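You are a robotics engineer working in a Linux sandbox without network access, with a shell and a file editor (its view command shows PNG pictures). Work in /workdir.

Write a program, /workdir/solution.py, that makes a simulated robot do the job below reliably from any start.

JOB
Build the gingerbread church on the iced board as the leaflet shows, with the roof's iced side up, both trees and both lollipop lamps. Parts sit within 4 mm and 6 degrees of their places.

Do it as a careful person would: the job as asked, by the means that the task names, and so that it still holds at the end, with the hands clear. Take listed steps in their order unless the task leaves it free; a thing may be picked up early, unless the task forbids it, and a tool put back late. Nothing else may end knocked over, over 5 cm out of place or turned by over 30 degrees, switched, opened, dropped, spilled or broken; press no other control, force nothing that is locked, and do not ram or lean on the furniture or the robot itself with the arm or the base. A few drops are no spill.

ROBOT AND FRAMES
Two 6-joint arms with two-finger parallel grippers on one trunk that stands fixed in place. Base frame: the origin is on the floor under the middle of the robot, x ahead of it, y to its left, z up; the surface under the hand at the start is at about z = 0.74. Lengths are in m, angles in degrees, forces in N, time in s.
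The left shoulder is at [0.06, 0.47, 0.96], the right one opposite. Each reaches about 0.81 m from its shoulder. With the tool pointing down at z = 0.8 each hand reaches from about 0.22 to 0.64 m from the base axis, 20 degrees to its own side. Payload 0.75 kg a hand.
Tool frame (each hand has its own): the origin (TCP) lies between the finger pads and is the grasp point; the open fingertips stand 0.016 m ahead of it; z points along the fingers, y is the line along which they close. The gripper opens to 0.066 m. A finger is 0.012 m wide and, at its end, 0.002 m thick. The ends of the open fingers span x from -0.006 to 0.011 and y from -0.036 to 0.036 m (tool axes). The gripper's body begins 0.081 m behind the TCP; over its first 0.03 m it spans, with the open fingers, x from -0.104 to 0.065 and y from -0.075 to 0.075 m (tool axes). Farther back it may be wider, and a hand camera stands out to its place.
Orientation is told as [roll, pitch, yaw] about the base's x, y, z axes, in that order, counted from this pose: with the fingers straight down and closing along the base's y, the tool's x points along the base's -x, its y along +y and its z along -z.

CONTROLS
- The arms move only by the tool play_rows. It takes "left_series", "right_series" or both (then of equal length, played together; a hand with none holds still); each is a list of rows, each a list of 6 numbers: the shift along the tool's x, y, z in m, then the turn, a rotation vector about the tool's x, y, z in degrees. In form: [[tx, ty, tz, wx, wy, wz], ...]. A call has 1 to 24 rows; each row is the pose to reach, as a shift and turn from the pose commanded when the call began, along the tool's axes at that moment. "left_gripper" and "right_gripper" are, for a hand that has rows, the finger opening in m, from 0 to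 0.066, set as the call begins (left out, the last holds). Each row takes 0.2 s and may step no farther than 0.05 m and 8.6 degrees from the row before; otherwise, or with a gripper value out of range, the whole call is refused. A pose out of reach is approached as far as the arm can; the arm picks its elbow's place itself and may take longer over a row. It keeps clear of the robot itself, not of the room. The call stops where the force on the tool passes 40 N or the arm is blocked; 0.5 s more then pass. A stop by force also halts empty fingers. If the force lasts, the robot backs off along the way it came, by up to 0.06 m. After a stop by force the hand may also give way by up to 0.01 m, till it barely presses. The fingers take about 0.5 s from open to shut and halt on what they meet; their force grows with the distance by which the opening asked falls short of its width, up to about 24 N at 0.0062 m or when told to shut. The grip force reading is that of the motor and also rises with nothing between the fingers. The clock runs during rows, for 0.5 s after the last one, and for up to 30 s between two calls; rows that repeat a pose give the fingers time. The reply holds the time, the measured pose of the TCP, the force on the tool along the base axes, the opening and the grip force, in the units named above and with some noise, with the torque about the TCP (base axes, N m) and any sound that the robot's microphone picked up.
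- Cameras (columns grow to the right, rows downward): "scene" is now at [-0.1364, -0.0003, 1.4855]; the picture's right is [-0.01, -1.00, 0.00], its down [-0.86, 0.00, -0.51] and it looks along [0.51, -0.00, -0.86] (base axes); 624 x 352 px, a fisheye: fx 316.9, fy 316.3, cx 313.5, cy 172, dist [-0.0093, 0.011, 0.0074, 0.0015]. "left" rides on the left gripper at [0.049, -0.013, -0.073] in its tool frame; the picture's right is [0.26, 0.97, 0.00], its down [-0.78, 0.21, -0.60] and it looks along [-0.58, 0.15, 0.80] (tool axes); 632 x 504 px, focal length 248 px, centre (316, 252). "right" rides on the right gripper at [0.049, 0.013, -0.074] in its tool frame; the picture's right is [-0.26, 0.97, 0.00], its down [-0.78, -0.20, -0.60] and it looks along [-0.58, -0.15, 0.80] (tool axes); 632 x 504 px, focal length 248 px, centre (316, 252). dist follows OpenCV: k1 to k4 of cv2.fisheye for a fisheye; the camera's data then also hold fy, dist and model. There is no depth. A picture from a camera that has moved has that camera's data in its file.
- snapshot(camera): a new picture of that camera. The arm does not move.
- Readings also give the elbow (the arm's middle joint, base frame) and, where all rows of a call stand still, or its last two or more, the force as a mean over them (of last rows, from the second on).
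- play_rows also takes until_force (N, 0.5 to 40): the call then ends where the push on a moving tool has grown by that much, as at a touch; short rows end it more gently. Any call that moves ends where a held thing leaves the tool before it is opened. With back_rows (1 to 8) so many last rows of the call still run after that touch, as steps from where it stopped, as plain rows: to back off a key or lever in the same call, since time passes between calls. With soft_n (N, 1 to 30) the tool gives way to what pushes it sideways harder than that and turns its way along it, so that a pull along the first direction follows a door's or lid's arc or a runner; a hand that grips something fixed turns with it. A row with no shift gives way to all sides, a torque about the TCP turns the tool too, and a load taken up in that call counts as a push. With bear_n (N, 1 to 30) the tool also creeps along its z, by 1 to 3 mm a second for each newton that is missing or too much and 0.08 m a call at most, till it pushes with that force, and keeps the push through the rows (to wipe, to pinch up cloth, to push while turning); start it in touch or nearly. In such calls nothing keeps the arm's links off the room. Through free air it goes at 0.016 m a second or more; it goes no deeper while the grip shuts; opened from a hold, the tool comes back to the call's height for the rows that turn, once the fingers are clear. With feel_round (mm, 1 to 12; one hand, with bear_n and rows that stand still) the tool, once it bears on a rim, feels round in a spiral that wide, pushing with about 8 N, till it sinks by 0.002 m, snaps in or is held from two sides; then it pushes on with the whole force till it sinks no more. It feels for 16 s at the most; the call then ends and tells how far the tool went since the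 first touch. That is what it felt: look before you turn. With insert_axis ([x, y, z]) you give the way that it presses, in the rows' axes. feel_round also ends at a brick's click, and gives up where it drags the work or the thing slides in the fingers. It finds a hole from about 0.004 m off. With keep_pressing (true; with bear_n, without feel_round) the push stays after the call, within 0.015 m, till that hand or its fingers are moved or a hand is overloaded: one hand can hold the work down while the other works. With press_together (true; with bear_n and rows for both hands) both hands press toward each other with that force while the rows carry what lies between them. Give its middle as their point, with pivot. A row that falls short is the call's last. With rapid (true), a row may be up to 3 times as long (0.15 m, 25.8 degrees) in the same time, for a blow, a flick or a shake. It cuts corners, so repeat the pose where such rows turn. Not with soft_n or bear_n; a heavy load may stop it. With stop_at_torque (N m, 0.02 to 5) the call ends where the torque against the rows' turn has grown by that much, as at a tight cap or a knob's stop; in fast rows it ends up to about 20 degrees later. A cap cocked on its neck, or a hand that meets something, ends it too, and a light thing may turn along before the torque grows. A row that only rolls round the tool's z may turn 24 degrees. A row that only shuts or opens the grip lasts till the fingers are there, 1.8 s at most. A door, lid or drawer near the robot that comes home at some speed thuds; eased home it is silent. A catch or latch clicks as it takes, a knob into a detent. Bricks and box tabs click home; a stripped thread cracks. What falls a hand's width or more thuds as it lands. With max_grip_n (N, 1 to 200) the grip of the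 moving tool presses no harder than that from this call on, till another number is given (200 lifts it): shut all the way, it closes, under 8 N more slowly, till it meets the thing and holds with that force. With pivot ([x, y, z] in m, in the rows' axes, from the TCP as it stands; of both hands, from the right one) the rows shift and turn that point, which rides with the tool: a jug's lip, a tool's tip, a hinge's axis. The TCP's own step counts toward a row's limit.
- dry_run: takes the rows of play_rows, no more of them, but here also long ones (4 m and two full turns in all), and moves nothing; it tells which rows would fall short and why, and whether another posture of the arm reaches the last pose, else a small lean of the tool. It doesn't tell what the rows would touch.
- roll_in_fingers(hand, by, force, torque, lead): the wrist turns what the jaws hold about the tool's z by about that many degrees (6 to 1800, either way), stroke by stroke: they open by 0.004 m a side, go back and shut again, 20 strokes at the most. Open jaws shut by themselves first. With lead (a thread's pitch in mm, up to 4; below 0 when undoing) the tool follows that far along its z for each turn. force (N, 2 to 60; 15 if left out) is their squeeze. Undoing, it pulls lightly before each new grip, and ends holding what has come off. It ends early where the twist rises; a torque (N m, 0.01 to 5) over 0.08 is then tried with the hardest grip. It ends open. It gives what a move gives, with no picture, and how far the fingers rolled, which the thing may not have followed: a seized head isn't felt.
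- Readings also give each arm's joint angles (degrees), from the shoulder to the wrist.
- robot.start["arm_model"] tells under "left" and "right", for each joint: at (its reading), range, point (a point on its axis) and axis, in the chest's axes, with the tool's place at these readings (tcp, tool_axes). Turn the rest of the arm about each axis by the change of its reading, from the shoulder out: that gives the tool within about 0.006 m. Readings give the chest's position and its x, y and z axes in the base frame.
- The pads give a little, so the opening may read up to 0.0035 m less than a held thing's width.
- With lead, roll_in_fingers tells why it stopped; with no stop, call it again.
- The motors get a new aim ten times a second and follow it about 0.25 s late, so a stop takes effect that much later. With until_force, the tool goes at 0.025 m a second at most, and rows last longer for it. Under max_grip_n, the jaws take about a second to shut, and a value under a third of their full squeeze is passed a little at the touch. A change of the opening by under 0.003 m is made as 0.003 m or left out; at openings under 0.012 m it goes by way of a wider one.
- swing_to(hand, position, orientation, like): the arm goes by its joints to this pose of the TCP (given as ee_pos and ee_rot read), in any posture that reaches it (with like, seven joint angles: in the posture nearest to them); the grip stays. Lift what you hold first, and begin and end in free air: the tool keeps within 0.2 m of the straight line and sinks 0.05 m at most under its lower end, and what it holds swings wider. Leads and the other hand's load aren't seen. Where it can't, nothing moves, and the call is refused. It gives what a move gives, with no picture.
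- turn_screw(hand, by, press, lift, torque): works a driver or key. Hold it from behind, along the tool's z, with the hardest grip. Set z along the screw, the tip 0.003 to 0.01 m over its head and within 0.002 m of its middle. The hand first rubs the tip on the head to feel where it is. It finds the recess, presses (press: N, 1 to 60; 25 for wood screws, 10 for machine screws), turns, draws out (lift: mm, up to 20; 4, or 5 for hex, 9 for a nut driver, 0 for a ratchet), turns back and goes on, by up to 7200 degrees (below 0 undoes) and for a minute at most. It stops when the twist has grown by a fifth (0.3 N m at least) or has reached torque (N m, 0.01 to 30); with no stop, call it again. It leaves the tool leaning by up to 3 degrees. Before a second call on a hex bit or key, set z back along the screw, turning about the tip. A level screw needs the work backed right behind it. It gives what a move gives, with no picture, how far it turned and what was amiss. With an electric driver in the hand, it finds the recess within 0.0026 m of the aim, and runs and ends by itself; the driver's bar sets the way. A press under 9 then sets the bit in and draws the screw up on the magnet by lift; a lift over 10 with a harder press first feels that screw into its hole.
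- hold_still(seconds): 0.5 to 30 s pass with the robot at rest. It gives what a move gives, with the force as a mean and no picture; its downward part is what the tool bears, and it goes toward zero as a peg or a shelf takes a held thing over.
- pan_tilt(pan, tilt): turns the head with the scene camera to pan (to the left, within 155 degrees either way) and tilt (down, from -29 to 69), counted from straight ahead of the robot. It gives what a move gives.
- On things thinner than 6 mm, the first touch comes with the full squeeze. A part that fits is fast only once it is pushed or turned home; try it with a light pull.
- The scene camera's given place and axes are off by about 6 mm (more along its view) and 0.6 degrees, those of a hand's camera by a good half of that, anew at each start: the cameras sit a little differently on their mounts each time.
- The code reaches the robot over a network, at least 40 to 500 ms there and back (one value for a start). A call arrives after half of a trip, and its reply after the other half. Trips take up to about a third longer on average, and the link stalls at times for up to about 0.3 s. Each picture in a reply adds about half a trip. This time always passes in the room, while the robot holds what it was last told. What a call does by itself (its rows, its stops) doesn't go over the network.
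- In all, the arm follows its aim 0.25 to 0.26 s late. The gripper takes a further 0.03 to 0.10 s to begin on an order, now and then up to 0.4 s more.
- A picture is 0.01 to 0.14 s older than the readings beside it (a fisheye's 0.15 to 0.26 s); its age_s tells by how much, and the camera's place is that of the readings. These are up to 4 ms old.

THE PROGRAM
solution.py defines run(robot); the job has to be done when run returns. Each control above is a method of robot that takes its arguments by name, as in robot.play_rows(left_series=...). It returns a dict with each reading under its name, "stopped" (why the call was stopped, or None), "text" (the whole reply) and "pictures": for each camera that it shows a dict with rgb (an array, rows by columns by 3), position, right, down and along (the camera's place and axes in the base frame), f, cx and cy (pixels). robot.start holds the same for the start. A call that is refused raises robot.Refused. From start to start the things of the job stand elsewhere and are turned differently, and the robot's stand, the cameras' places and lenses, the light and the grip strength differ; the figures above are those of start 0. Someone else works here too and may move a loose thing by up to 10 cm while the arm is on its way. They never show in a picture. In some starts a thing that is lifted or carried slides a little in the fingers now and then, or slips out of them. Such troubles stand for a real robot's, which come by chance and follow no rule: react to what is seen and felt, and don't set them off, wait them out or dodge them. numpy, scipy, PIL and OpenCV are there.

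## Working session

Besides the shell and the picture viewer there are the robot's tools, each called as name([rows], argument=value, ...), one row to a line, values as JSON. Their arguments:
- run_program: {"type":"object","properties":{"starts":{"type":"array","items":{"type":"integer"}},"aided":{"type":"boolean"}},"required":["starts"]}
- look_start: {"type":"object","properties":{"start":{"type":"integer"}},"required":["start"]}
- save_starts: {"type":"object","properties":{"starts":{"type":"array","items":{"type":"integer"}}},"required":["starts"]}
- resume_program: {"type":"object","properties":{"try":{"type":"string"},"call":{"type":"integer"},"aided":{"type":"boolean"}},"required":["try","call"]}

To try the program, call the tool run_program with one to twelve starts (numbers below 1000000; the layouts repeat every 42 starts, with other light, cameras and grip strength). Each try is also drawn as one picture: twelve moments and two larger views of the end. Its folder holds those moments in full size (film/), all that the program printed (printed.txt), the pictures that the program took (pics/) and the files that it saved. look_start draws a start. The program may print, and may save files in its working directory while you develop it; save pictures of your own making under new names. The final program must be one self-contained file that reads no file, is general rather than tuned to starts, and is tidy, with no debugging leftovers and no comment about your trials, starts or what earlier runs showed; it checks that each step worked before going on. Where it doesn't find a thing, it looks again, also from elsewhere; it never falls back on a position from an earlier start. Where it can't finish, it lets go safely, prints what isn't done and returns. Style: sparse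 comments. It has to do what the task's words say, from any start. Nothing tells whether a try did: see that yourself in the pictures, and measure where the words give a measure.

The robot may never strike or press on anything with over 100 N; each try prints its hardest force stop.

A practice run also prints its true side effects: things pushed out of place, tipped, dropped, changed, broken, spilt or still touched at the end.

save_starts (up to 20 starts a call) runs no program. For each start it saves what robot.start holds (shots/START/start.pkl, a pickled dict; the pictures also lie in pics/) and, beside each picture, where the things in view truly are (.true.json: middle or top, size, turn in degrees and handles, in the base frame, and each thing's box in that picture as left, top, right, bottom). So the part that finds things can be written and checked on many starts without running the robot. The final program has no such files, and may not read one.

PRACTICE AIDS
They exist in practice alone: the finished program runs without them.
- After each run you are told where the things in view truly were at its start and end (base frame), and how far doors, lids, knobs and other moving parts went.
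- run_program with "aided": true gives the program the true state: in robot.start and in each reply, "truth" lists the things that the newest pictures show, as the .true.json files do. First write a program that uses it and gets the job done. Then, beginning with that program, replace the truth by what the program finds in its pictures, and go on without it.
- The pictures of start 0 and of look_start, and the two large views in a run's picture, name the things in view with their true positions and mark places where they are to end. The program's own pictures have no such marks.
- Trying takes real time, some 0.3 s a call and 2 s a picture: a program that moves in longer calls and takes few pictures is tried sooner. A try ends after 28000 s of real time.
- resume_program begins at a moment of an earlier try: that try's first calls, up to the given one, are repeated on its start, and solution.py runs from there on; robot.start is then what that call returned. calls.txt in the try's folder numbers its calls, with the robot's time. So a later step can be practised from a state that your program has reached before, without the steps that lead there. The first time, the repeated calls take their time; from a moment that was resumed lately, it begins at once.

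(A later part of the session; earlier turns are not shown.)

```bash
cd /workdir && cat src/i_plan.py && cat src/f_hand.py
```

```text
# ---------------------------------------------------------------- grasps and hand-overs

SPINS = [turn('z', a) for a in range(0, 360, 15)]
SYMMETRIES = {'roof panel': [EYE], 'cap': SPINS[::6], 'spire': SPINS, 'lollipop': SPINS,
              'candy cane': SPINS + [S @ turn('x', 180) for S in SPINS]}
# Where round things may be held: height on the axis, width, cost.
BARRELS = {'lollipop': [(58, 17.8, 0), (40, 4.1, 0.8), (28, 4.1, 0.8), (18, 4.1, 1), (9, 4.1, 2)],
           'spire': [(74, 17, 0), (55, 22.5, 0.6), (40, 28.4, 0.6), (25, 34.3, 0.6), (7, 39.2, 0.5)],
           'candy cane': [(z, 11.8, z / 40) for z in (0, 15, 30, 45)]}
# Where plates may be held by their edges: x, z, width.
EDGES = {'gable': [(53.3, 46, 19.3)], 'nave wall': [(64.3, 25, 11.2)], 'lower tree half': [(0, 5, 51.8)],
         'upper tree half': [(0, 5, 51.8)], 'lower tower wall': [(0, 72, 32.6), (28.8, 72, 10.2)],
         'upper tower wall': [(0, 53, 32.6), (28.8, 53, 10.2)], 'cross': [(0, 23.5, 27.6), (0, 10, 8.2), (0, 33, 8.2)]}
PAD = np.array([(x, 0, z) for x in (-1, 3, 7) for z in (-6, -1, 4, 9, 14)]) * MM
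BACK_OFF, ROOM_TO_GRASP, ROOM_TO_LET_GO = 45, 16, 9


def symmetries(kind):
    return np.array(SYMMETRIES.get(kind, SPINS[::12]))


def face_grasps(shape, sides):
    run, pitch = np.arange(-110, 110), min(10, shape.radius / MM / 6)
    for tilt, offset in itertools.product(range(-120, 121, 15), np.arange(-7, 8) * pitch):
        start = moved(EYE, shape.middle) @ turn('y', tilt) @ DOWN @ shift(offset)
        inside = shape.distance(apply(start, np.outer(run, [0, 0, MM]))) < 0
        for depth, side in itertools.product((-6, 3, 12) if inside.any() else (), sides):
            G = start @ shift(z=run[inside.argmax()] + depth) @ side @ shift(-3)
            cover = np.mean(shape.distance(apply(G, PAD)) < 0)
            if cover > 0.45:
                yield G, 6, 6 * (1 - cover) ** 2 + abs(G[0, 3]) / (50 * MM) + abs(tilt) / 150


def edge_grasps(kind):
    for (x, z, width), angle, side in itertools.product(EDGES.get(kind, ()), range(0, 360, 15), (90, -90)):
        for reach in (5, 13.8) if kind == 'cross' else (13.8,) if 45 <= angle % 180 <= 135 else ():
            G = shift(x, 0, z) @ turn('x', angle) @ DOWN @ turn('z', side) @ shift(-3, 0, -reach)
            yield G, width, (0.6 + reach / 15 if kind == 'cross' else 4) + abs(angle % 180 - 90) / 100


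def round_grasps(kind):
    for (height, width, cost), tilt, reach in itertools.product(BARRELS[kind], range(-135, 136, 15), (1, 6, 10, 12.5)):
        yield shift(z=height) @ turn('y', tilt) @ DOWN @ shift(-3, 0, -reach), width, cost + (reach / 11) ** 3 / 2 + abs(tilt) / 150


def cap_grasps():
    for tilt, offset, reach in itertools.product(range(-75, 76, 15), (-20, -10, 0, 10, 20), (8, 12)):
        yield shift(offset, 0, 2.5) @ turn('y', tilt) @ DOWN @ shift(-3, 0, -reach), 58, abs(offset) / 25 + abs(tilt) / 100
    for spin, tilt, side in itertools.product((0, 45), (-20, 0, 20), SPINS[::12]):
        yield turn('z', spin) @ shift(0, 23.3, 9) @ turn('y', tilt) @ DOWN @ side @ shift(-3, 0, -12.5), 6, 2


@functools.cache
def grasps(kind):
    """Tool poses in the part's frame, the widths held, and costs."""
    shape = SHAPES[kind]
    found = (round_grasps(kind) if kind in BARRELS else cap_grasps() if kind == 'cap' else
             [*face_grasps(shape, SPINS[::12] if kind == 'roof panel' else [EYE]), *edge_grasps(kind)])
    found = [(G, width, cost) for G, width, cost in found if shape.clearance(gripper_skin(round(width) + 2), G, 3) > -0.3]
    if kind in BARRELS:
        found = [(G, width, cost) for G, width, cost in found for skin in [gripper_skin(opened(kind, width, ROOM_TO_LET_GO))]
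                 if all(shape.clearance(skin, G @ shift(z=-back), 3) > 2 for back in (10, 20, 30, 40))]
    return [np.array(column) for column in zip(*found)]


def gripper_balls(G, widths):
    """A rough hull of the gripper at each grasp: centres and radii."""
    balls = np.array([(x, e * y, z, r) for x, y, z, r in ((3, 3, 8, 4), (2, 5, -8, 9), (0, 14, -45, 20), (0, 52, -92, 24))
                      for e in (1, -1)] + [(0, 0, -110, 36), (-70, 0, -115, 30), (46, 0, -86, 17), (0, 0, -170, 34)], float)
    centres = balls[:, :3] + widths[:, None, None] / 2 * np.outer(np.r_[[1, -1] * 3, [0] * 6], [0, 1, 0])
    return (centres @ G[:, :3, :3].transpose(0, 2, 1) + G[:, None, :3, 3] / MM).astype(np.float32), balls[:, 3]


def pair_costs(kind, G, widths, H, other_widths):
    """For each grasp G and each grasp H: a cost of holding both at once, and the symmetry that H takes for it."""
    (A, radii), S = gripper_balls(G, widths), symmetries(kind)[::3 if kind in BARRELS else 1]
    room = np.full((len(S), len(G), len(H)), 40, np.float32)
    for s, turned in enumerate(S):
        B = gripper_balls(turned @ H, other_widths)[0]
        for a, b in itertools.product(range(len(radii)), repeat=2):
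            squares = dot(A[:, a], A[:, a])[:, None] + dot(B[:, b], B[:, b]) - 2 * A[:, a] @ B[:, b].T
            np.minimum(room[s], np.sqrt(np.abs(squares)) - radii[a] - radii[b], out=room[s])
    # Fingers that point at each other from left and right suit the two arms best.
    cosine = np.einsum('ai,sbi->sab', G[:, :3, 2], (S[:, None] @ H)[..., :3, 2])
    costs = np.where(room > 7, 3 + 16 / np.maximum(room, 7) + 1.5 * np.abs(cosine + 0.3), np.inf)
    return costs.min(0), S[costs.argmin(0)]


@functools.cache
def all_pair_costs(kind):
    return pair_costs(kind, *grasps(kind)[:2], *grasps(kind)[:2])


def reach_cost(hand, ways):
    """Of a series of tool poses (first axis) that the arm is to pass in straight lines."""
    q, margin = hand.solve(ways)
    margin = np.where(np.abs(q - q[0]).max((0, -1)) < 50 * DEG, margin.min(0), -1)
    return np.where(margin > 2, (np.maximum(22 - margin, 0) / 12) ** 2, np.inf)


def opened(kind, width, room):
    """The opening around a width; a finger that goes into a slot has little room."""
    in_slot = kind.endswith(('wall', 'gable')) and width > 6
    return min(round(width) + (min(room, 5) if in_slot else room), Hand.WIDE)


class Stage:
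    """The ways to hold a part where it is picked up or set down; clearance is checked only on demand."""

    def __init__(self, hands, poses, extras, G, widths, openings, lift, obstacles):
        self.hands, self.poses, self.widths, self.openings, self.obstacles = hands, poses, widths, openings, obstacles
        T = poses[:, None] @ G
        self.ways = np.array([T, T @ shift(z=-15), T @ shift(z=-BACK_OFF), *(shift(z=lift * t) @ T for t in (0.15, 0.5, 1))])
        self.options = np.array([reach_cost(hand, self.ways) + extras for hand in hands])
        self.costs, self.chosen = self.options.min(1), {}

    def check(self, h, g):
        hand, options = self.hands[h], self.options[h, :, g]
        order = np.argsort(options)[:np.isfinite(options).sum()]
        centres, radii = gripper_balls(self.ways[0, order, g], np.full(len(order), self.openings[g]))
        room = self.obstacles.distance(centres.reshape(-1, 3) * MM, 36 * MM).reshape(-1, len(radii)) / MM
        self.costs[h, g], self.chosen[h, g] = np.inf, None
        for s in order[(room > 0.7 * radii).all(1)][:12]:
            least = 7
            for k, q in enumerate(hand.solve(self.ways[:, s, g])[0]):
                skin = hand.skin(q, self.openings[g] if k < 3 else self.widths[g], loaded=False)
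                least = min(least, self.obstacles.clearance(skin, reach=7))
                cost = options[s] + (7 - least) ** 2 / 15
                if least < 0.8 or cost > self.costs[h, g] - 0.2:
                    break
            else:
                self.costs[h, g], self.chosen[h, g] = cost, self.poses[s]

    def settle(self, rest):
        """Checks the cheapest holds, given the cost of the rest of the way, until the best one is sure."""
        while True:
            h, g = np.unravel_index((self.costs + rest).argmin(), self.costs.shape)
            if (self.costs + rest)[h, g] == np.inf:
                return None
            if (h, g) in self.chosen:
                return h, g
            self.check(h, g)


class Planner(Sight):
    """Chooses the chain of grasps that takes a part to its place."""

    def meeting(self, kind, giver, G, width, H, other_width, obstacles):
        """A pose of the part in which the other hand can take it by H."""
        taker = self.other(giver)
        for (A, a), (B, b) in itertools.permutations(((G, width), (H, other_width))):
            holding, coming = Obstacles(gripper(A, a)), gripper_skin(opened(kind, b, ROOM_TO_GRASP))
            if any(holding.clearance(coming, B @ shift(z=-back), 12) < 3.5 + back / 6 for back in (0, 20, BACK_OFF)):
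                return None
        T = np.tile(EYE, (2500, 1, 1))
        T[:, :3, :3] = Rotation.from_quat(self.rng.standard_normal((len(T), 4))).as_matrix()
        T[:, :3, 3] = self.rng.uniform([0.3, -0.12, 0.9], [0.42, 0.12, 1.08], (len(T), 3))
        cost = 6 * T[:, 2, 3] + sum(reach_cost(hand, np.array([T @ K, T @ K @ shift(z=-BACK_OFF)]))
                                    for hand, K in ((giver, G), (taker, H)))
        for k in np.argsort(cost)[:min(25, np.isfinite(cost).sum())]:
            postures = [(hand, hand.solve(T[k] @ np.array([K, K @ shift(z=-BACK_OFF)]))[0]) for hand, K in ((giver, G), (taker, H))]
            skins = [np.concatenate([hand.skin(q, Hand.WIDE, False) for q in qs]) for hand, qs in postures]
            arms = [Obstacles([link for q in qs for link in hand.arm(q)]) for hand, qs in postures]
            if all(o.clearance(skin) > 22 for o, skin in zip([obstacles] * 3 + arms, [placed_skin(SHAPES[kind].skin, T[k])] + skins + skins[::-1])):
                return T[k]
        return None

    def plan(self, part, goal):
        """Returns the holds (hand, grasp, width, the part's pose when taken) and the part's pose relative to its target."""
        kind, holder = part.kind, next((hand for hand in self.hands if hand.held is part), None)
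        G, widths, costs = grasps(kind)
        costs = costs + min(goal.setbacks, 1.5) * np.random.default_rng(goal.setbacks).random(len(costs))
        pairs, turns = all_pair_costs(kind)
        if holder:
            row = pair_costs(kind, inv(part.local)[None], np.array([holder.width]), G, widths)
            G, widths, costs = np.r_[G, [inv(part.local)]], np.r_[widths, holder.width], np.r_[costs, 0]
            pairs, turns = np.pad(np.r_[pairs, row[0]], ((0, 0), (0, 1)), constant_values=np.inf), np.r_[turns, row[1]]
        obstacles, S, target = self.obstacles([part]), symmetries(kind), goal.target(self.board)
        releases = np.array([R @ turned for R, _ in goal.releases for turned in S])
        place = Stage(self.hands, target @ releases, np.repeat([c for _, c in goal.releases], len(S))[:, None] + 2 * costs, G,
                      widths, [opened(kind, w, ROOM_TO_LET_GO) for w in widths], goal.hover, obstacles)
        pick = Stage(self.hands, part.pose @ S, 0.7 * costs, G, widths, [opened(kind, w, ROOM_TO_LET_GO) for w in widths], 40,
                     obstacles)
        if holder:
            first = self.hands.index(holder), len(G) - 1
            pick.costs[:] = np.inf
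            pick.costs[first], pick.chosen[first] = 0, part.pose
        pairs, meetings = np.array([pairs + 0.7 * costs] * 2, np.float32), {}
        for _ in range(150):
            chain = cheapest_chain(pick, pairs, place)
            if not chain:
                break
            steps = [(h, a, b) for (h, a), (_, b) in zip(chain, chain[1:])]
            for h, a, b in set(steps) - set(meetings):
                meetings[h, a, b] = self.meeting(kind, self.hands[h], G[a], widths[a], turns[a, b] @ G[b], widths[b], obstacles)
                if meetings[h, a, b] is None:
                    alike = [(norm(G[:, :3, 3] - G[k, :3, 3]) < 11 * MM) & (norm(G[:, :3, :3] - G[k, :3, :3]).max(1) < 0.1)
                             for k in (a, b)]
                    pairs[h] += 0.4 * np.outer(*alike)
                    pairs[h, a, b] = np.inf
            if all(meetings[step] is not None for step in steps):
                (h, g), twist = chain[0], inv(part.pose) @ pick.chosen[chain[0]]
                holds = [(self.hands[h], twist @ G[g], widths[g], part.pose)]
                for h, a, b in steps:
                    at, twist = meetings[h, a, b] @ inv(twist), twist @ turns[a, b]
                    holds.append((self.hands[1 - h], twist @ G[b], widths[b], at))
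                return holds, inv(target) @ place.chosen[chain[-1]] @ inv(twist)
        raise Failed('no way to carry the ' + kind)


def cheapest_chain(pick, pairs, place):
    """The (hand, grasp) pairs from picking to placing, with at most three hand-overs."""
    def spread_out(costs, matrices):
        stages = [costs]
        for _ in range(3):
            stages.append(np.array([(c[c < np.inf, None] + m[c < np.inf]).min(0, initial=np.inf)
                                    for c, m in zip(stages[-1], matrices)])[::-1])
        return np.array(stages)

    while True:
        arrivals = spread_out(pick.costs.astype(np.float32), pairs)
        last = place.settle(arrivals.min(0))
        if not last:
            return None
        chain = [last]
        for before in arrivals[:arrivals[:, last[0], last[1]].argmin()][::-1]:
            h, g = 1 - chain[0][0], chain[0][1]
            chain.insert(0, (h, (before[h] + pairs[h, :, g]).argmin()))
        if chain[0] in pick.chosen:
            return chain
        pick.check(*chain[0])
        pick.settle(spread_out(place.costs.astype(np.float32), pairs[::-1].transpose(0, 2, 1)).min(0))


# ---------------------------------------------------------------- the leaflet

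class Goal:
    """A place on the board. `gates` are the heights (from, to) of the tight passages on the way down to it."""

    def __init__(self, kind, at, gates, supports=(), releases=((EYE, 0),)):
        self.kind, self.at, self.gates, self.supports, self.releases = kind, at, gates, supports, releases
        self.hover, self.part, self.setbacks = gates[0][0] + 12, None, 0
        self.play, self.nudges = (5, 8) if kind == 'lollipop' else (1.5, 3)

    def miss(self):
        """How far the part is from its place, as a share of what is allowed."""
        off, middle = inv(self.at) @ self.part.local, self.part.shape.middle
        degrees = np.arccos(min(off[2, 2], 1)) / DEG if self.kind in BARRELS else apart(off, EYE)[1]
        return max(norm(apply(off, middle) - middle) / (4 * MM), degrees / 6)

    def target(self, board, lift=0):
        """The place, shifted and turned to suit where the supports really stand."""
        rows, offsets = [[0, 0, 2 * MM]], [0]
        for support in self.supports:
            point = apply(inv(support.at), self.at[:3, 3] + [0, 0, lift * MM]) * [1, 0, 1]
            nominal = apply(support.at, point)
            x, y, _ = nominal - self.at[:3, 3]
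            rows += [[1, 0, -y], [0, 1, x]]
            offsets += list(apply(support.part.local, point) - nominal)[:2]
        x, y, yaw = np.linalg.lstsq(np.array(rows), np.array(offsets))[0]
        return board.pose @ pose((turn('z', yaw / DEG) @ self.at)[:3, :3], self.at[:3, 3] + [x, y, 0])


def leaflet():
    across, tower, nave = turn('z', 90), shift(TOWER_U, AXIS_V), shift(NAVE_U, AXIS_V)
    gables = [Goal('gable', shift(u, AXIS_V) @ across, [(11, 0)]) for u in GABLE_U]
    naves = [Goal('nave wall', nave @ shift(y=v), [(78, 62), (44, 27), (27, 0)], gables) for v in (40, -40)]
    lower = [Goal('lower tower wall', tower @ shift(u) @ across, [(11, 0)]) for u in (20, -20)]
    upper = [Goal('upper tower wall', tower @ shift(y=v), [(128, 118), (65, 55), (55, 0)], lower) for v in (20, -20)]
    roof = [Goal('roof panel', nave @ turn('z', a) @ shift(0, -54.3, 57.6) @ turn('x', -45) @ shift(y=-2.93), [(14, 0)], gables,
                 [(shift(0, 2.93, 0.5) @ turn('x', tilt) @ shift(y=-2.93), tilt / 5) for tilt in (1, 5, 9, 12, 15, 18)])
            for a in (180, 0)]
    cap = Goal('cap', tower @ shift(z=124.9), [(9, 0)], lower + upper)
    cane = Goal('candy cane', nave @ shift(z=116.3) @ turn('y', 90), [(12, 0)], gables,
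                [(shift(-rise), rise / 4) for rise in (0, 2, 4, 6)])
    spire = Goal('spire', tower @ shift(z=129.9), [(12, 0)], [cap])
    cross = Goal('cross', tower @ shift(z=210.4), [(15, 0)], [spire])
    trunks = [Goal('lower tree half', shift(u, FRONT_V), [(11, 0)]) for u in TREE_U]
    lamps = [Goal('lollipop', shift(u, FRONT_V), [(12, 0)], releases=[(shift(z=4), 0)]) for u in LAMP_U[::-1]]
    crowns = [Goal('upper tree half', trunk.at @ across, [(65, 55), (37, 21), (21, 0)], [trunk],
                   [(shift(z=rise), rise / 8) for rise in (0, 8, 16)]) for trunk in trunks]
    return [*gables, *naves, *lower, *upper, *roof, cap, cane, spire, cross, *trunks, *crowns, *lamps]


# ---------------------------------------------------------------- one arm

class Hand:
    """An arm with its calibration, its friction model and the pose last commanded."""

    RESIDUAL = spread(0.06, 0.35)
    WIDE = 66

    def __init__(self, world, side, reply):
        self.world, self.side = world, side
        self.joints = Joints(world, side)
        self.tool = Body(world, 'tool', self.joints, EYE, self.RESIDUAL)
        self.mount = inv(read_tool(reply, side)) @ read_camera(reply['pictures'][side])
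        self.camera = Body(world, 'camera', self.tool, self.mount, spread(0.5, (3, 3, 5)))
        self.joints.q = self.command = inverse(side, read_tool(reply, side))[0]
        self.held, self.width, self.opening, self.adrift, self.direction = None, 0, self.WIDE, False, np.zeros(6)
        # Per joint, how far the command leads it: a constant, dry friction, sag by weight, friction by weight.
        self.lead = np.array([[0] * 6, [0.33, 0.03, 0.22, 0.1, 0.12, 0.28], [0, 1.35, 1.15, 5.5, 3.3, 2], [0, 0.78, 0.2, 1.5, 0.5, 0]]).T * DEG
        self.lead_P = np.array([np.diag((0.15 * row + [0.05 * DEG, 0.05 * DEG, 0, 0]) ** 2) for row in self.lead])
        world.hands.append(self)

    @property
    def q(self):
        return self.joints.q + self.joints.local

    def read(self, tool):
        travel = apart(forward(self.side, self.joints.q), tool)
        self.joints.q = inverse(self.side, tool)[0]
        self.world.fade(self.tool, np.exp(-(travel[0] / 150 + travel[1] / 40)), self.RESIDUAL)

    def solve(self, T):
        return inverse(self.side, T @ inv(self.tool.local))

    def arm(self, q):
        return list(zip((UPPER_ARM_SHAPE, FOREARM_SHAPE), links(self.side, q)[1:]))

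    def placed(self):
        return self.arm(self.q) + gripper(self.tool.pose, self.opening)

    def skin(self, q, opening=None, loaded=True):
        frames = links(self.side, q)
        parts = [(UPPER_ARM_SHAPE.skin[5:], frames[1]), (FOREARM_SHAPE.skin, frames[2]),
                 (gripper_skin(round(opening or self.opening)), frames[5] @ self.tool.local)]
        if self.held and loaded:
            parts.append((self.held.shape.skin, frames[5] @ self.tool.local @ self.held.local))
        return np.concatenate([placed_skin(*p) for p in parts])

    def lead_terms(self, q, direction):
        load = weight_torques(self.side, q)
        return np.c_[np.ones(6), direction, load, direction * np.abs(load)]

    def learn(self, direction, travel):
        """Updates the friction model of the joints that have just slid to a stop."""
        self.lead_P[:, 0, 0] += (0.01 * DEG) ** 2
        for j in np.nonzero(direction * travel > 0.3 * DEG)[0]:
            h, P = self.lead_terms(self.joints.q, direction)[j], self.lead_P[j]
            gain = P @ h / (h @ P @ h + (0.2 * DEG) ** 2)
            self.lead[j] += gain * np.clip(self.command[j] - self.joints.q[j] - h @ self.lead[j], -0.4 * DEG, 0.4 * DEG)
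            P -= np.outer(gain, h @ P)


def eased(count):
    """Progress from 0 to 1 in steps of at most 1 / count, slower at both ends."""
    steps = np.r_[0.3, 0.65, np.ones(max(0, int(np.ceil(count - 2.05)))), 0.65, 0.3, 0.15] if count > 1 else np.array([0.6, 0.4])
    return np.cumsum(steps) / steps.sum()


def between(A, B, t):
    return pose(A[:3, :3] @ expm(t * logm(inv(A) @ B))[:3, :3], A[:3, 3] + t * (B[:3, 3] - A[:3, 3]))


class Motion:
    """Plays joint paths as rows and keeps the readings."""

    def __init__(self, robot):
        self.robot, self.world, self.reply = robot, World(), robot.start
        self.hands = [Hand(self.world, side, robot.start) for side in SIDES]

    def other(self, hand):
        return self.hands[hand is self.hands[0]]

    def note(self, reply):
        self.reply = reply
        for hand in self.hands:
            hand.read(read_tool(reply, hand.side))
            hand.opening = reply[hand.side + '_opening'] / MM

    def anchor(self, hand, q):
        """An absolute move, after which the commanded pose is known."""
        hand.command, hand.adrift = q + dot(hand.lead_terms(q, np.zeros(6)), hand.lead), True
        T = forward(hand.side, hand.command)
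        angles = Rotation.from_matrix((T @ DOWN)[:3, :3]).as_euler('xyz', degrees=True)
        like = np.insert(q * READING_SIGN[hand.side] / DEG, 2, 0)
        with contextlib.suppress(self.robot.Refused):
            self.note(self.robot.swing_to(hand=hand.side, position=T[:3, 3].tolist(), orientation=angles.tolist(), like=like.tolist()))
            hand.adrift = bool(self.reply['stopped'])

    def play(self, hand, commands, opening=None, **options):
        if opening is not None:
            options[hand.side + '_gripper'] = float(opening * MM)
        for k in range(0, len(commands), 24):
            chunk, origin = commands[k:k + 24], inv(forward(hand.side, hand.command))
            twists = [logm(origin @ forward(hand.side, q)) for q in chunk]
            rows = [np.r_[t[3:], t[:3] / DEG].tolist() for t in twists]
            try:
                self.note(self.robot.play_rows(**{hand.side + '_series': rows}, **options))
                trouble = self.reply['stopped'] or ('out of reach' if 'out of reach' in self.reply['text'] else None)
            except self.robot.Refused as refusal:
                trouble = str(refusal)
            if trouble:
                self.anchor(hand, hand.joints.q)
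                raise Failed('the %s arm stopped: %s' % (hand.side, trouble))
            hand.command = chunk[-1]

    def follow(self, hand, path, hold=1, **options):
        """Plays true joint angles, leading each joint by its sag and by its drag the way it is going."""
        path = np.array([hand.q, *path]) - hand.joints.local
        direction, commands, turning = np.zeros(6), [], path[0].copy()
        for k in range(1, len(path)):
            ahead = path[min(k + 1, len(path) - 1)] - path[k - 1]
            new = np.where(np.abs(ahead) > 0.02 * DEG, np.sign(ahead), direction)
            turning, direction = np.where(new != direction, path[k - 1], turning), new
            commands.append(path[k] + dot(hand.lead_terms(path[k], direction), hand.lead))
        self.play(hand, commands + commands[-1:] * hold, **options)
        hand.direction = direction
        hand.learn(direction, hand.joints.q - turning)

    def creep(self, hand, point, twist):
        """A fine turn and shift about a point, in which no stiff joint reverses. Returns how far, in mm, it stayed too high."""
        J, weights = adjoint(moved(EYE, -point)) @ joint_twists(hand.side, hand.q), np.r_[15, 15, 50, np.ones(3) / MM]
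        forth, back = (np.r_[sign * hand.direction[:3] > 0, 1, 1, 1] for sign in (1, -1))
        forth[1] = 1
        damping = np.diag([5, 0.3, 2, 0.8, 0.8, 0.3]) / DEG
        step = lsq_linear(np.r_[weights[:, None] * J, damping], np.r_[weights * twist, np.zeros(6)], (-1e-9 - back, forth), 'bvls').x
        before, turned = hand.q, np.where(np.abs(step) > 0.03 * DEG, np.sign(step) - hand.direction, 0)
        slack = dot(hand.lead_terms(hand.joints.q, turned) - hand.lead_terms(hand.joints.q, 0 * turned), hand.lead)
        hand.direction = hand.direction + turned
        self.play(hand, [hand.command + t * (step + 0.85 * slack) for t in (0.6, 1)])
        return J[5] @ (hand.q - before - step) / MM

    def joint_path(self, hand, corners, pace):
        path = []
        for a, b in zip([hand.q] + corners, corners):
            poses = [forward(hand.side, a + t * (b - a)) for t in np.linspace(0, 1, 7)]
            mm, degrees = 6 * np.max([apart(A, B) for A, B in zip(poses, poses[1:])], axis=0)
            path += [a + t * (b - a) for t in eased(max(mm / pace, max(degrees, np.abs(b - a).max() / DEG) / 7))]
        return path

    def line_path(self, hand, A, B, pace):
        mm, degrees = apart(A, B)
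        path, margin = hand.solve(np.array([between(A, B, t) for t in eased(max(mm / pace, degrees / 4))]))
        if margin.min() < -5 or np.abs(np.diff([hand.q, *path], axis=0)).max() > 25 * DEG:
            raise Failed('a straight move is out of reach')
        return list(path)

    def line(self, hand, T, pace=12, **options):
        self.follow(hand, self.line_path(hand, hand.tool.pose, T, pace), **options)

    def grip(self, hand, opening, rows=2, **options):
        self.play(hand, [hand.command] * rows, opening, **options)
```

```bash
cd /workdir && sed -n 48,100p src/j_work.py && cat src/h_sight.py
```

```text
                self.overview(hand, apply(body.pose, np.array(spot) * MM), bodies, calibration, distance)
            self.park(hand)
        self.surveyed = True

    def free_hand_near(self, spot):
        return min((hand for hand in self.hands if not hand.held), key=lambda hand: norm(SHOULDER[hand.side] - spot))

    def pose_error(self, body, against):
        error = self.error_rows(body, [against], moved(EYE, body.middle), [20, 20, 20])
        return error * (np.r_[norm(np.cross(body.pose[:3, 2], np.eye(3))), 1, 1, 1][:, None] if body.kind in BARRELS else 1)

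    def confirm(self, body, views=3, tolerance=1.3):
        """Looks from a few sides; returns whether the body is where it is thought to be."""
        hand, fits, placed = self.free_hand_near(body.middle), [], body.parent is self.board
        self.park(self.other(hand))
        for _ in range(views):
            error = self.pose_error(body, self.board if placed else hand.camera)
            if self.watch(hand, body.middle, [body] + [self.board] * placed, error, suspects=[body]) and body.seen > 20:
                fits.append(body.fit)
                if body.fit > World.GOOD and self.uncertainty(error) < tolerance:
                    break
        body.strikes, self.confirmed = 0, body
        if placed:
            return not fits or max(fits) > World.FAIR + 0.05
        return len(fits) > 0 and np.mean(fits[-2:]) > World.GOOD - 0.05

    def lose(self, part):
        self.world.attach(part, None, part.pose, spread(0, 0))
        part.known = False
        for goal in self.goals:
            goal.part = None if goal.part is part else goal.part

    def search(self, part):
        """Looks over the table, first where the part was last."""
        last = np.r_[part.middle[:2], TABLE]
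        spots = [np.array([x, y, TABLE]) for x in (0.3, 0.45, 0.6) for y in np.arange(-0.5, 0.7, 0.16)]
        for spot in ([last, last] if last[0] > 0.1 else []) + sorted(spots, key=lambda spot: norm(spot - last)):
            hand = self.free_hand_near(spot)
            self.park(self.other(hand))
            self.overview(hand, spot, [self.board], np.zeros((1, len(self.world.P))), 240)
            if part.known and self.confirm(part):
                return
            part.known = False
        raise Failed('the %s was not found' % part.kind)

    def draw_board_near(self):
        """Slides the board toward the robot by a lamp socket, so that both arms reach all of it."""
        board, T = self.board, self.board.pose
        front = apply(T, board.shape.corners)[:, 0].min()
        way = min(T[0, 3] - 0.35, front - (self.leaflet_anchor[0, 3] - 0.28)) / MM
        others = Obstacles(self.world.placed([b for b in self.things if board in (b, b.parent)]))
        way = next((d - 5 for d in np.arange(5, way, 5) if others.clearance(board.shape.skin, shift(-d) @ T) < 6), way)
        if way < 25:


# ---------------------------------------------------------------- finding things

RACKS = {
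    'left tray': [(kind, shift(x, y)) for kind, x, ys in (('nave wall', 0, (0, 66)), ('gable', 0, (134, 200)),
                                                          ('roof panel', -170, (134, 200))) for y in ys]
                 + [('candy cane', shift(-170, 66, 13) @ turn('y', 90))],
    'right tray': [(tier + kind, shift(x, -y)) for kind, x in ((' tower wall', 0), (' tree half', -115))
                   for tier, y in zip(('lower', 'lower', 'upper', 'upper'), RACK_PITCH)]
                  + [('cross', shift(-230, -185, 12) @ turn('z', 90))],
}
LOOSE = ('cap', 'spire', 'lollipop', 'lollipop')
RESTS = {'cap': [EYE, turn('x', 180)], 'spire': [EYE, turn('y', 99)], 'lollipop': [turn('y', 83), EYE],
         'candy cane': [turn('y', 90)]}
PLATE_RESTS = [turn('x', 90), turn('x', -90), EYE]
TELLTALE = {'spire': WAFFLE, 'lollipop': YELLOW, 'cross': YELLOW, 'candy cane': RED, 'lower tree half': GREEN,
            'upper tree half': GREEN}


def template(items):
    return (np.concatenate([apply(T, SHAPES[kind].core[:24]) for kind, T in items]),
            np.concatenate([SHAPES[kind].core_hue[:24] for kind, _ in items]))


def board_template():
    icing = np.stack(np.meshgrid(np.linspace(-124, 124, 13), np.linspace(-92, 92, 10), [0]), -1).reshape(-1, 3) * MM
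    beads = SHAPES['board'].balls[1::2, :3]
    icing = icing[norm(icing[:, None] - beads).min(1) > 13 * MM]
    return np.r_[icing, beads], np.r_[np.full(len(icing), BLUE), np.full(len(beads), WHITE)]


class Sight(Routes):
    """Takes pictures, picks viewpoints and searches for things."""

    def __init__(self, robot):
        super().__init__(robot)
        world = self.world
        self.neck = Body(world, 'neck', None, EYE, spread(0, 0))
        self.head = Body(world, 'camera', self.neck, EYE, spread(0.6, (5, 5, 9)))
        self.board, *self.trays = (Body(world, kind, None, EYE, spread(0, 0)) for kind in ('board', *RACKS))
        self.parts = [Body(world, kind, tray, T, spread((0.5, 0.2, 5 if kind == 'cross' else 0.4), (0.7, 0.3, 0.3)))
                      for tray in self.trays for kind, T in RACKS[tray.kind]]
        self.parts += [Body(world, kind, None, EYE, spread(0, 0)) for kind in LOOSE]
        self.things = [self.board, *self.trays, *self.parts]
        for b in self.things:
            b.known = False
        self.gains = {}
        self.lens = {side: Picture(robot.start['pictures'][side], np.ones(3)) for side in SIDES}

    def picture(self, name, camera):
        data = self.robot.snapshot(camera=name)['pictures'][name]
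        if name == 'scene':
            self.neck.local = read_camera(data)
        else:
            hand = self.hands[SIDES.index(name)]
            hand.read(read_camera(data) @ inv(hand.mount))
        if name not in self.gains:
            self.gains[name] = Picture(data, np.ones(3)).balance(camera.pose)
        return Picture(data, self.gains[name])

    def look(self, hand, suspects=()):
        """Takes a picture and fits what is near; the suspects may have slid or been pushed."""
        picture, eye = self.picture(hand.side, hand.camera), hand.camera.pose[:3, 3]
        saved = self.world.save()
        self.world.absorb(picture, hand.camera, [b for b in self.things if b in suspects or norm(b.middle - eye) < 380 * MM])
        if not self.surveyed and self.world.agreement() < World.GOOD - 0.05:
            self.world.load(saved)
            return None
        for body in suspects:
            if body.seen > 25 and body.fit < World.GOOD:
                if body.parent in [h.tool for h in self.hands]:
                    self.world.refit(picture, hand.camera, body, spread((1.5, 7, 1.5), (4, 0.5, 4)), body.parent.pose)
                else:
                    sigma = spread(3, 4) if body in self.parts else level(3, 8)
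                    self.world.refit(picture, hand.camera, body, sigma, moved(EYE, body.middle))
        for body in self.things:
            if body.seen > 40:
                body.strikes = 0 if body.fit > World.GOOD else body.strikes + (body.fit < World.FAIR)
        return picture

    def find_big(self, picture, body):
        """Searches the head camera's picture for the board or a tray with what stands in its racks."""
        standing = [(b.kind, b.local) for b in self.parts if b.parent is body]
        if body is self.board:
            points = [np.concatenate(column) for column in zip(board_template(), *[template([item]) for item in standing])]
            T, spans = shift(450, 50, 750), (250, 400, 180)
        else:
            points, T, spans = template(standing), shift(500, 300 if body is self.trays[0] else -100, 748), (220, 330, 36)
        for steps, blur in (((12, 12, 9), 3), ((4, 4, 3), 1.5), ((1.5, 1.5, 1), 1)):
            score, T = picture.sweep(self.head.pose, *points, T, spans, steps, blur)
            spans = 1.5 * np.array(steps)
        if body is self.board:
            score, T = max((picture.sweep(self.head.pose, *points, T @ turn('z', a), (8, 8, 3), (2, 2, 1), 1) for a in (0, 180)),
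                           key=lambda found: found[0])
        if score < 0.25:
            return False
        self.world.attach(body, None, T, level(2.5, 14))
        for b in self.parts:
            b.known |= b.parent is body
        return True

    def hunt(self, body, picture, camera):
        """Tries resting poses at each unexplained patch of the body's colour. Returns whether one fitted."""
        world, shape, eye = self.world, body.shape, camera.pose
        hue, body.known = TELLTALE.get(body.kind, BROWN), False
        count, labels, stats, _ = cv2.connectedComponentsWithStats((picture.hue_map(hue, 1) > 0.6).astype(np.uint8))
        scenery, guesses = world.scenery(eye), []
        for k in 1 + np.argsort(-stats[1:, 4])[:30]:
            if stats[k, 4] < 12:
                break
            rays = picture.rays(eye, self.rng.permutation(np.argwhere(labels == k)[:, ::-1])[:300])
            rays = rays[np.isin(scenery.hue[scenery.cast(rays)[1]], (ANY, WOOD, BLUE, WHITE))]
            if len(rays) < max(10, min(stats[k, 4], 300) / 4) or rays[:, 2].mean() > -0.2:
                continue
            for rest in RESTS.get(body.kind, PLATE_RESTS):
                anchor = apply(rest, shape.core[shape.core_hue == hue].mean(0))
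                height = TABLE + 5 * MM + anchor[2] - apply(rest, shape.corners)[:, 2].min()
                spot = eye[:3, 3] + rays.mean(0) * (height - eye[2, 3]) / rays[:, 2].mean()
                if 0.15 < spot[0] < 0.75 and abs(spot[1]) < 0.85 and norm(spot - eye[:3, 3]) < 0.45:
                    points, step = apply(rest, shape.core) - anchor, 1 + shape.radius / MM / 20
                    score, T = picture.sweep(eye, points, shape.core_hue, moved(EYE, spot), (4 * step, 4 * step, 180), (step, step, 4), 1)
                    guesses.append((score, T @ moved(rest, -anchor)))
        saved, best = world.save(), (0, None, 0)
        others = [b for b in self.parts if b.known]
        for score, T in sorted(guesses, key=lambda guess: -guess[0])[:4]:
            world.attach(body, None, T, spread(5, (4, 4, 4)), moved(EYE, apply(T, shape.middle)))
            world.update(picture, camera, [body], guess=world.coarse_step(picture, camera, [body]))
            evidence, core = (body.fit - 0.55) * body.seen, apply(body.pose, shape.core)
            if score > 0.45 and body.fit > 0.62 and evidence > max(best[0], 5) and picture.shows(picture.pixels(eye, core)).all():
                if all(np.mean(b.shape.distance(apply(inv(b.pose), core)) < MM) < 0.1 for b in others):
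                    best = evidence, world.save(), body.fit
            world.load(saved)
        if best[1]:
            body.fit = best[2]
            world.load(best[1])
            world.loosen(body, spread(3, 3), moved(EYE, body.middle))
        return body.known

    def viewpoints(self, hand, focus, distances, count, extra=(), elevations=(8, 70), room=15):
        """Free postures whose camera has the focus before or between the open fingers."""
        azimuth, elevation, roll, aim, distance = self.rng.uniform(*zip((0, 360), elevations, (0, 360), (4, 32), distances), (3000, 5)).T
        sight = Rotation.from_euler('ZYZ', np.c_[azimuth, 90 + elevation, roll], degrees=True)
        poses = np.tile(EYE, (len(aim), 1, 1))
        poses[:, :3, :3] = (sight * Rotation.from_rotvec(np.outer(aim, [0, DEG, 0]))).as_matrix()
        poses[:, :3, 3] = focus - sight.apply(np.outer(distance, [0, 0, MM])) - poses[:, :3, :3] @ hand.camera.local[:3, 3]
        qs, margins = hand.solve(poses)
        obstacles = self.obstacles(arms=[self.other(hand)], extra=extra)
        free = (q for q in qs[margins > 5][:400] if obstacles.clearance(hand.skin(q, Hand.WIDE), reach=room + 1) > room)
        return list(itertools.islice(free, count))

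    def best_views(self, hand, bodies, error, candidates):
        """Sorts postures by the variance that a picture of the bodies would leave in `error` (rows over the state)."""
        world, present, ranked = self.world, hand.joints.q, []
        G = np.concatenate([world.jacobian(b) for b in bodies])
        prior, cross = G @ world.P @ G.T, error @ world.P @ G.T
        for k, b in enumerate(bodies):
            A = adjoint(moved(EYE, b.middle)) * world.MODEL_ERROR
            prior[6 * k:6 * k + 6, 6 * k:6 * k + 6] += A @ A.T
        for q in candidates:
            hand.joints.q = q - hand.joints.local
            found = world.outlines(self.lens[hand.side], hand.camera, bodies, 0)
            wobble = np.tile(adjoint(hand.camera.pose) * spread(0.15, 0.6), (len(bodies), 1))
            H = np.zeros_like(prior)
            for b, o in found.items():
                k = slice(6 * bodies.index(b), 6 * bodies.index(b) + 6)
                H[k, k] = (o.jacobian.T * o.trust * np.where(o.behind == o.hue, 0.1, 0.7)) @ o.jacobian
            gain = np.linalg.solve(np.eye(len(H)) + H @ (prior + wobble @ wobble.T), H)
            left = np.trace(error @ world.P @ error.T - cross @ gain @ cross.T)
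            ranked.append(np.sqrt(max(left, 0)) * (1 + 0.05 * norm(hand.joints.q - present)))
        hand.joints.q = present
        return [candidates[k] for k in np.argsort(ranked)]

    def watch(self, hand, focus, bodies, error, distances=(140, 270), suspects=(), **limits):
        """Takes a picture from the most telling viewpoint that the arm can get to."""
        for q in self.best_views(hand, bodies, error, self.viewpoints(hand, focus, distances, 24, **limits))[:4]:
            if self.travel(hand, q, Hand.WIDE):
                return self.look(hand, suspects)
        return None

    def error_rows(self, body, others, frame, levers):
        """Rows over the state: the body's error against the others, in mm, at a frame with these levers for turns."""
        J = self.world.jacobian(body) - np.mean([self.world.jacobian(b) for b in others], axis=0)
        return np.r_[levers, np.ones(3) / MM][:, None] * (adjoint(inv(frame)) @ J)

    def uncertainty(self, error):
        return np.sqrt(np.trace(error @ self.world.P @ error.T))
```

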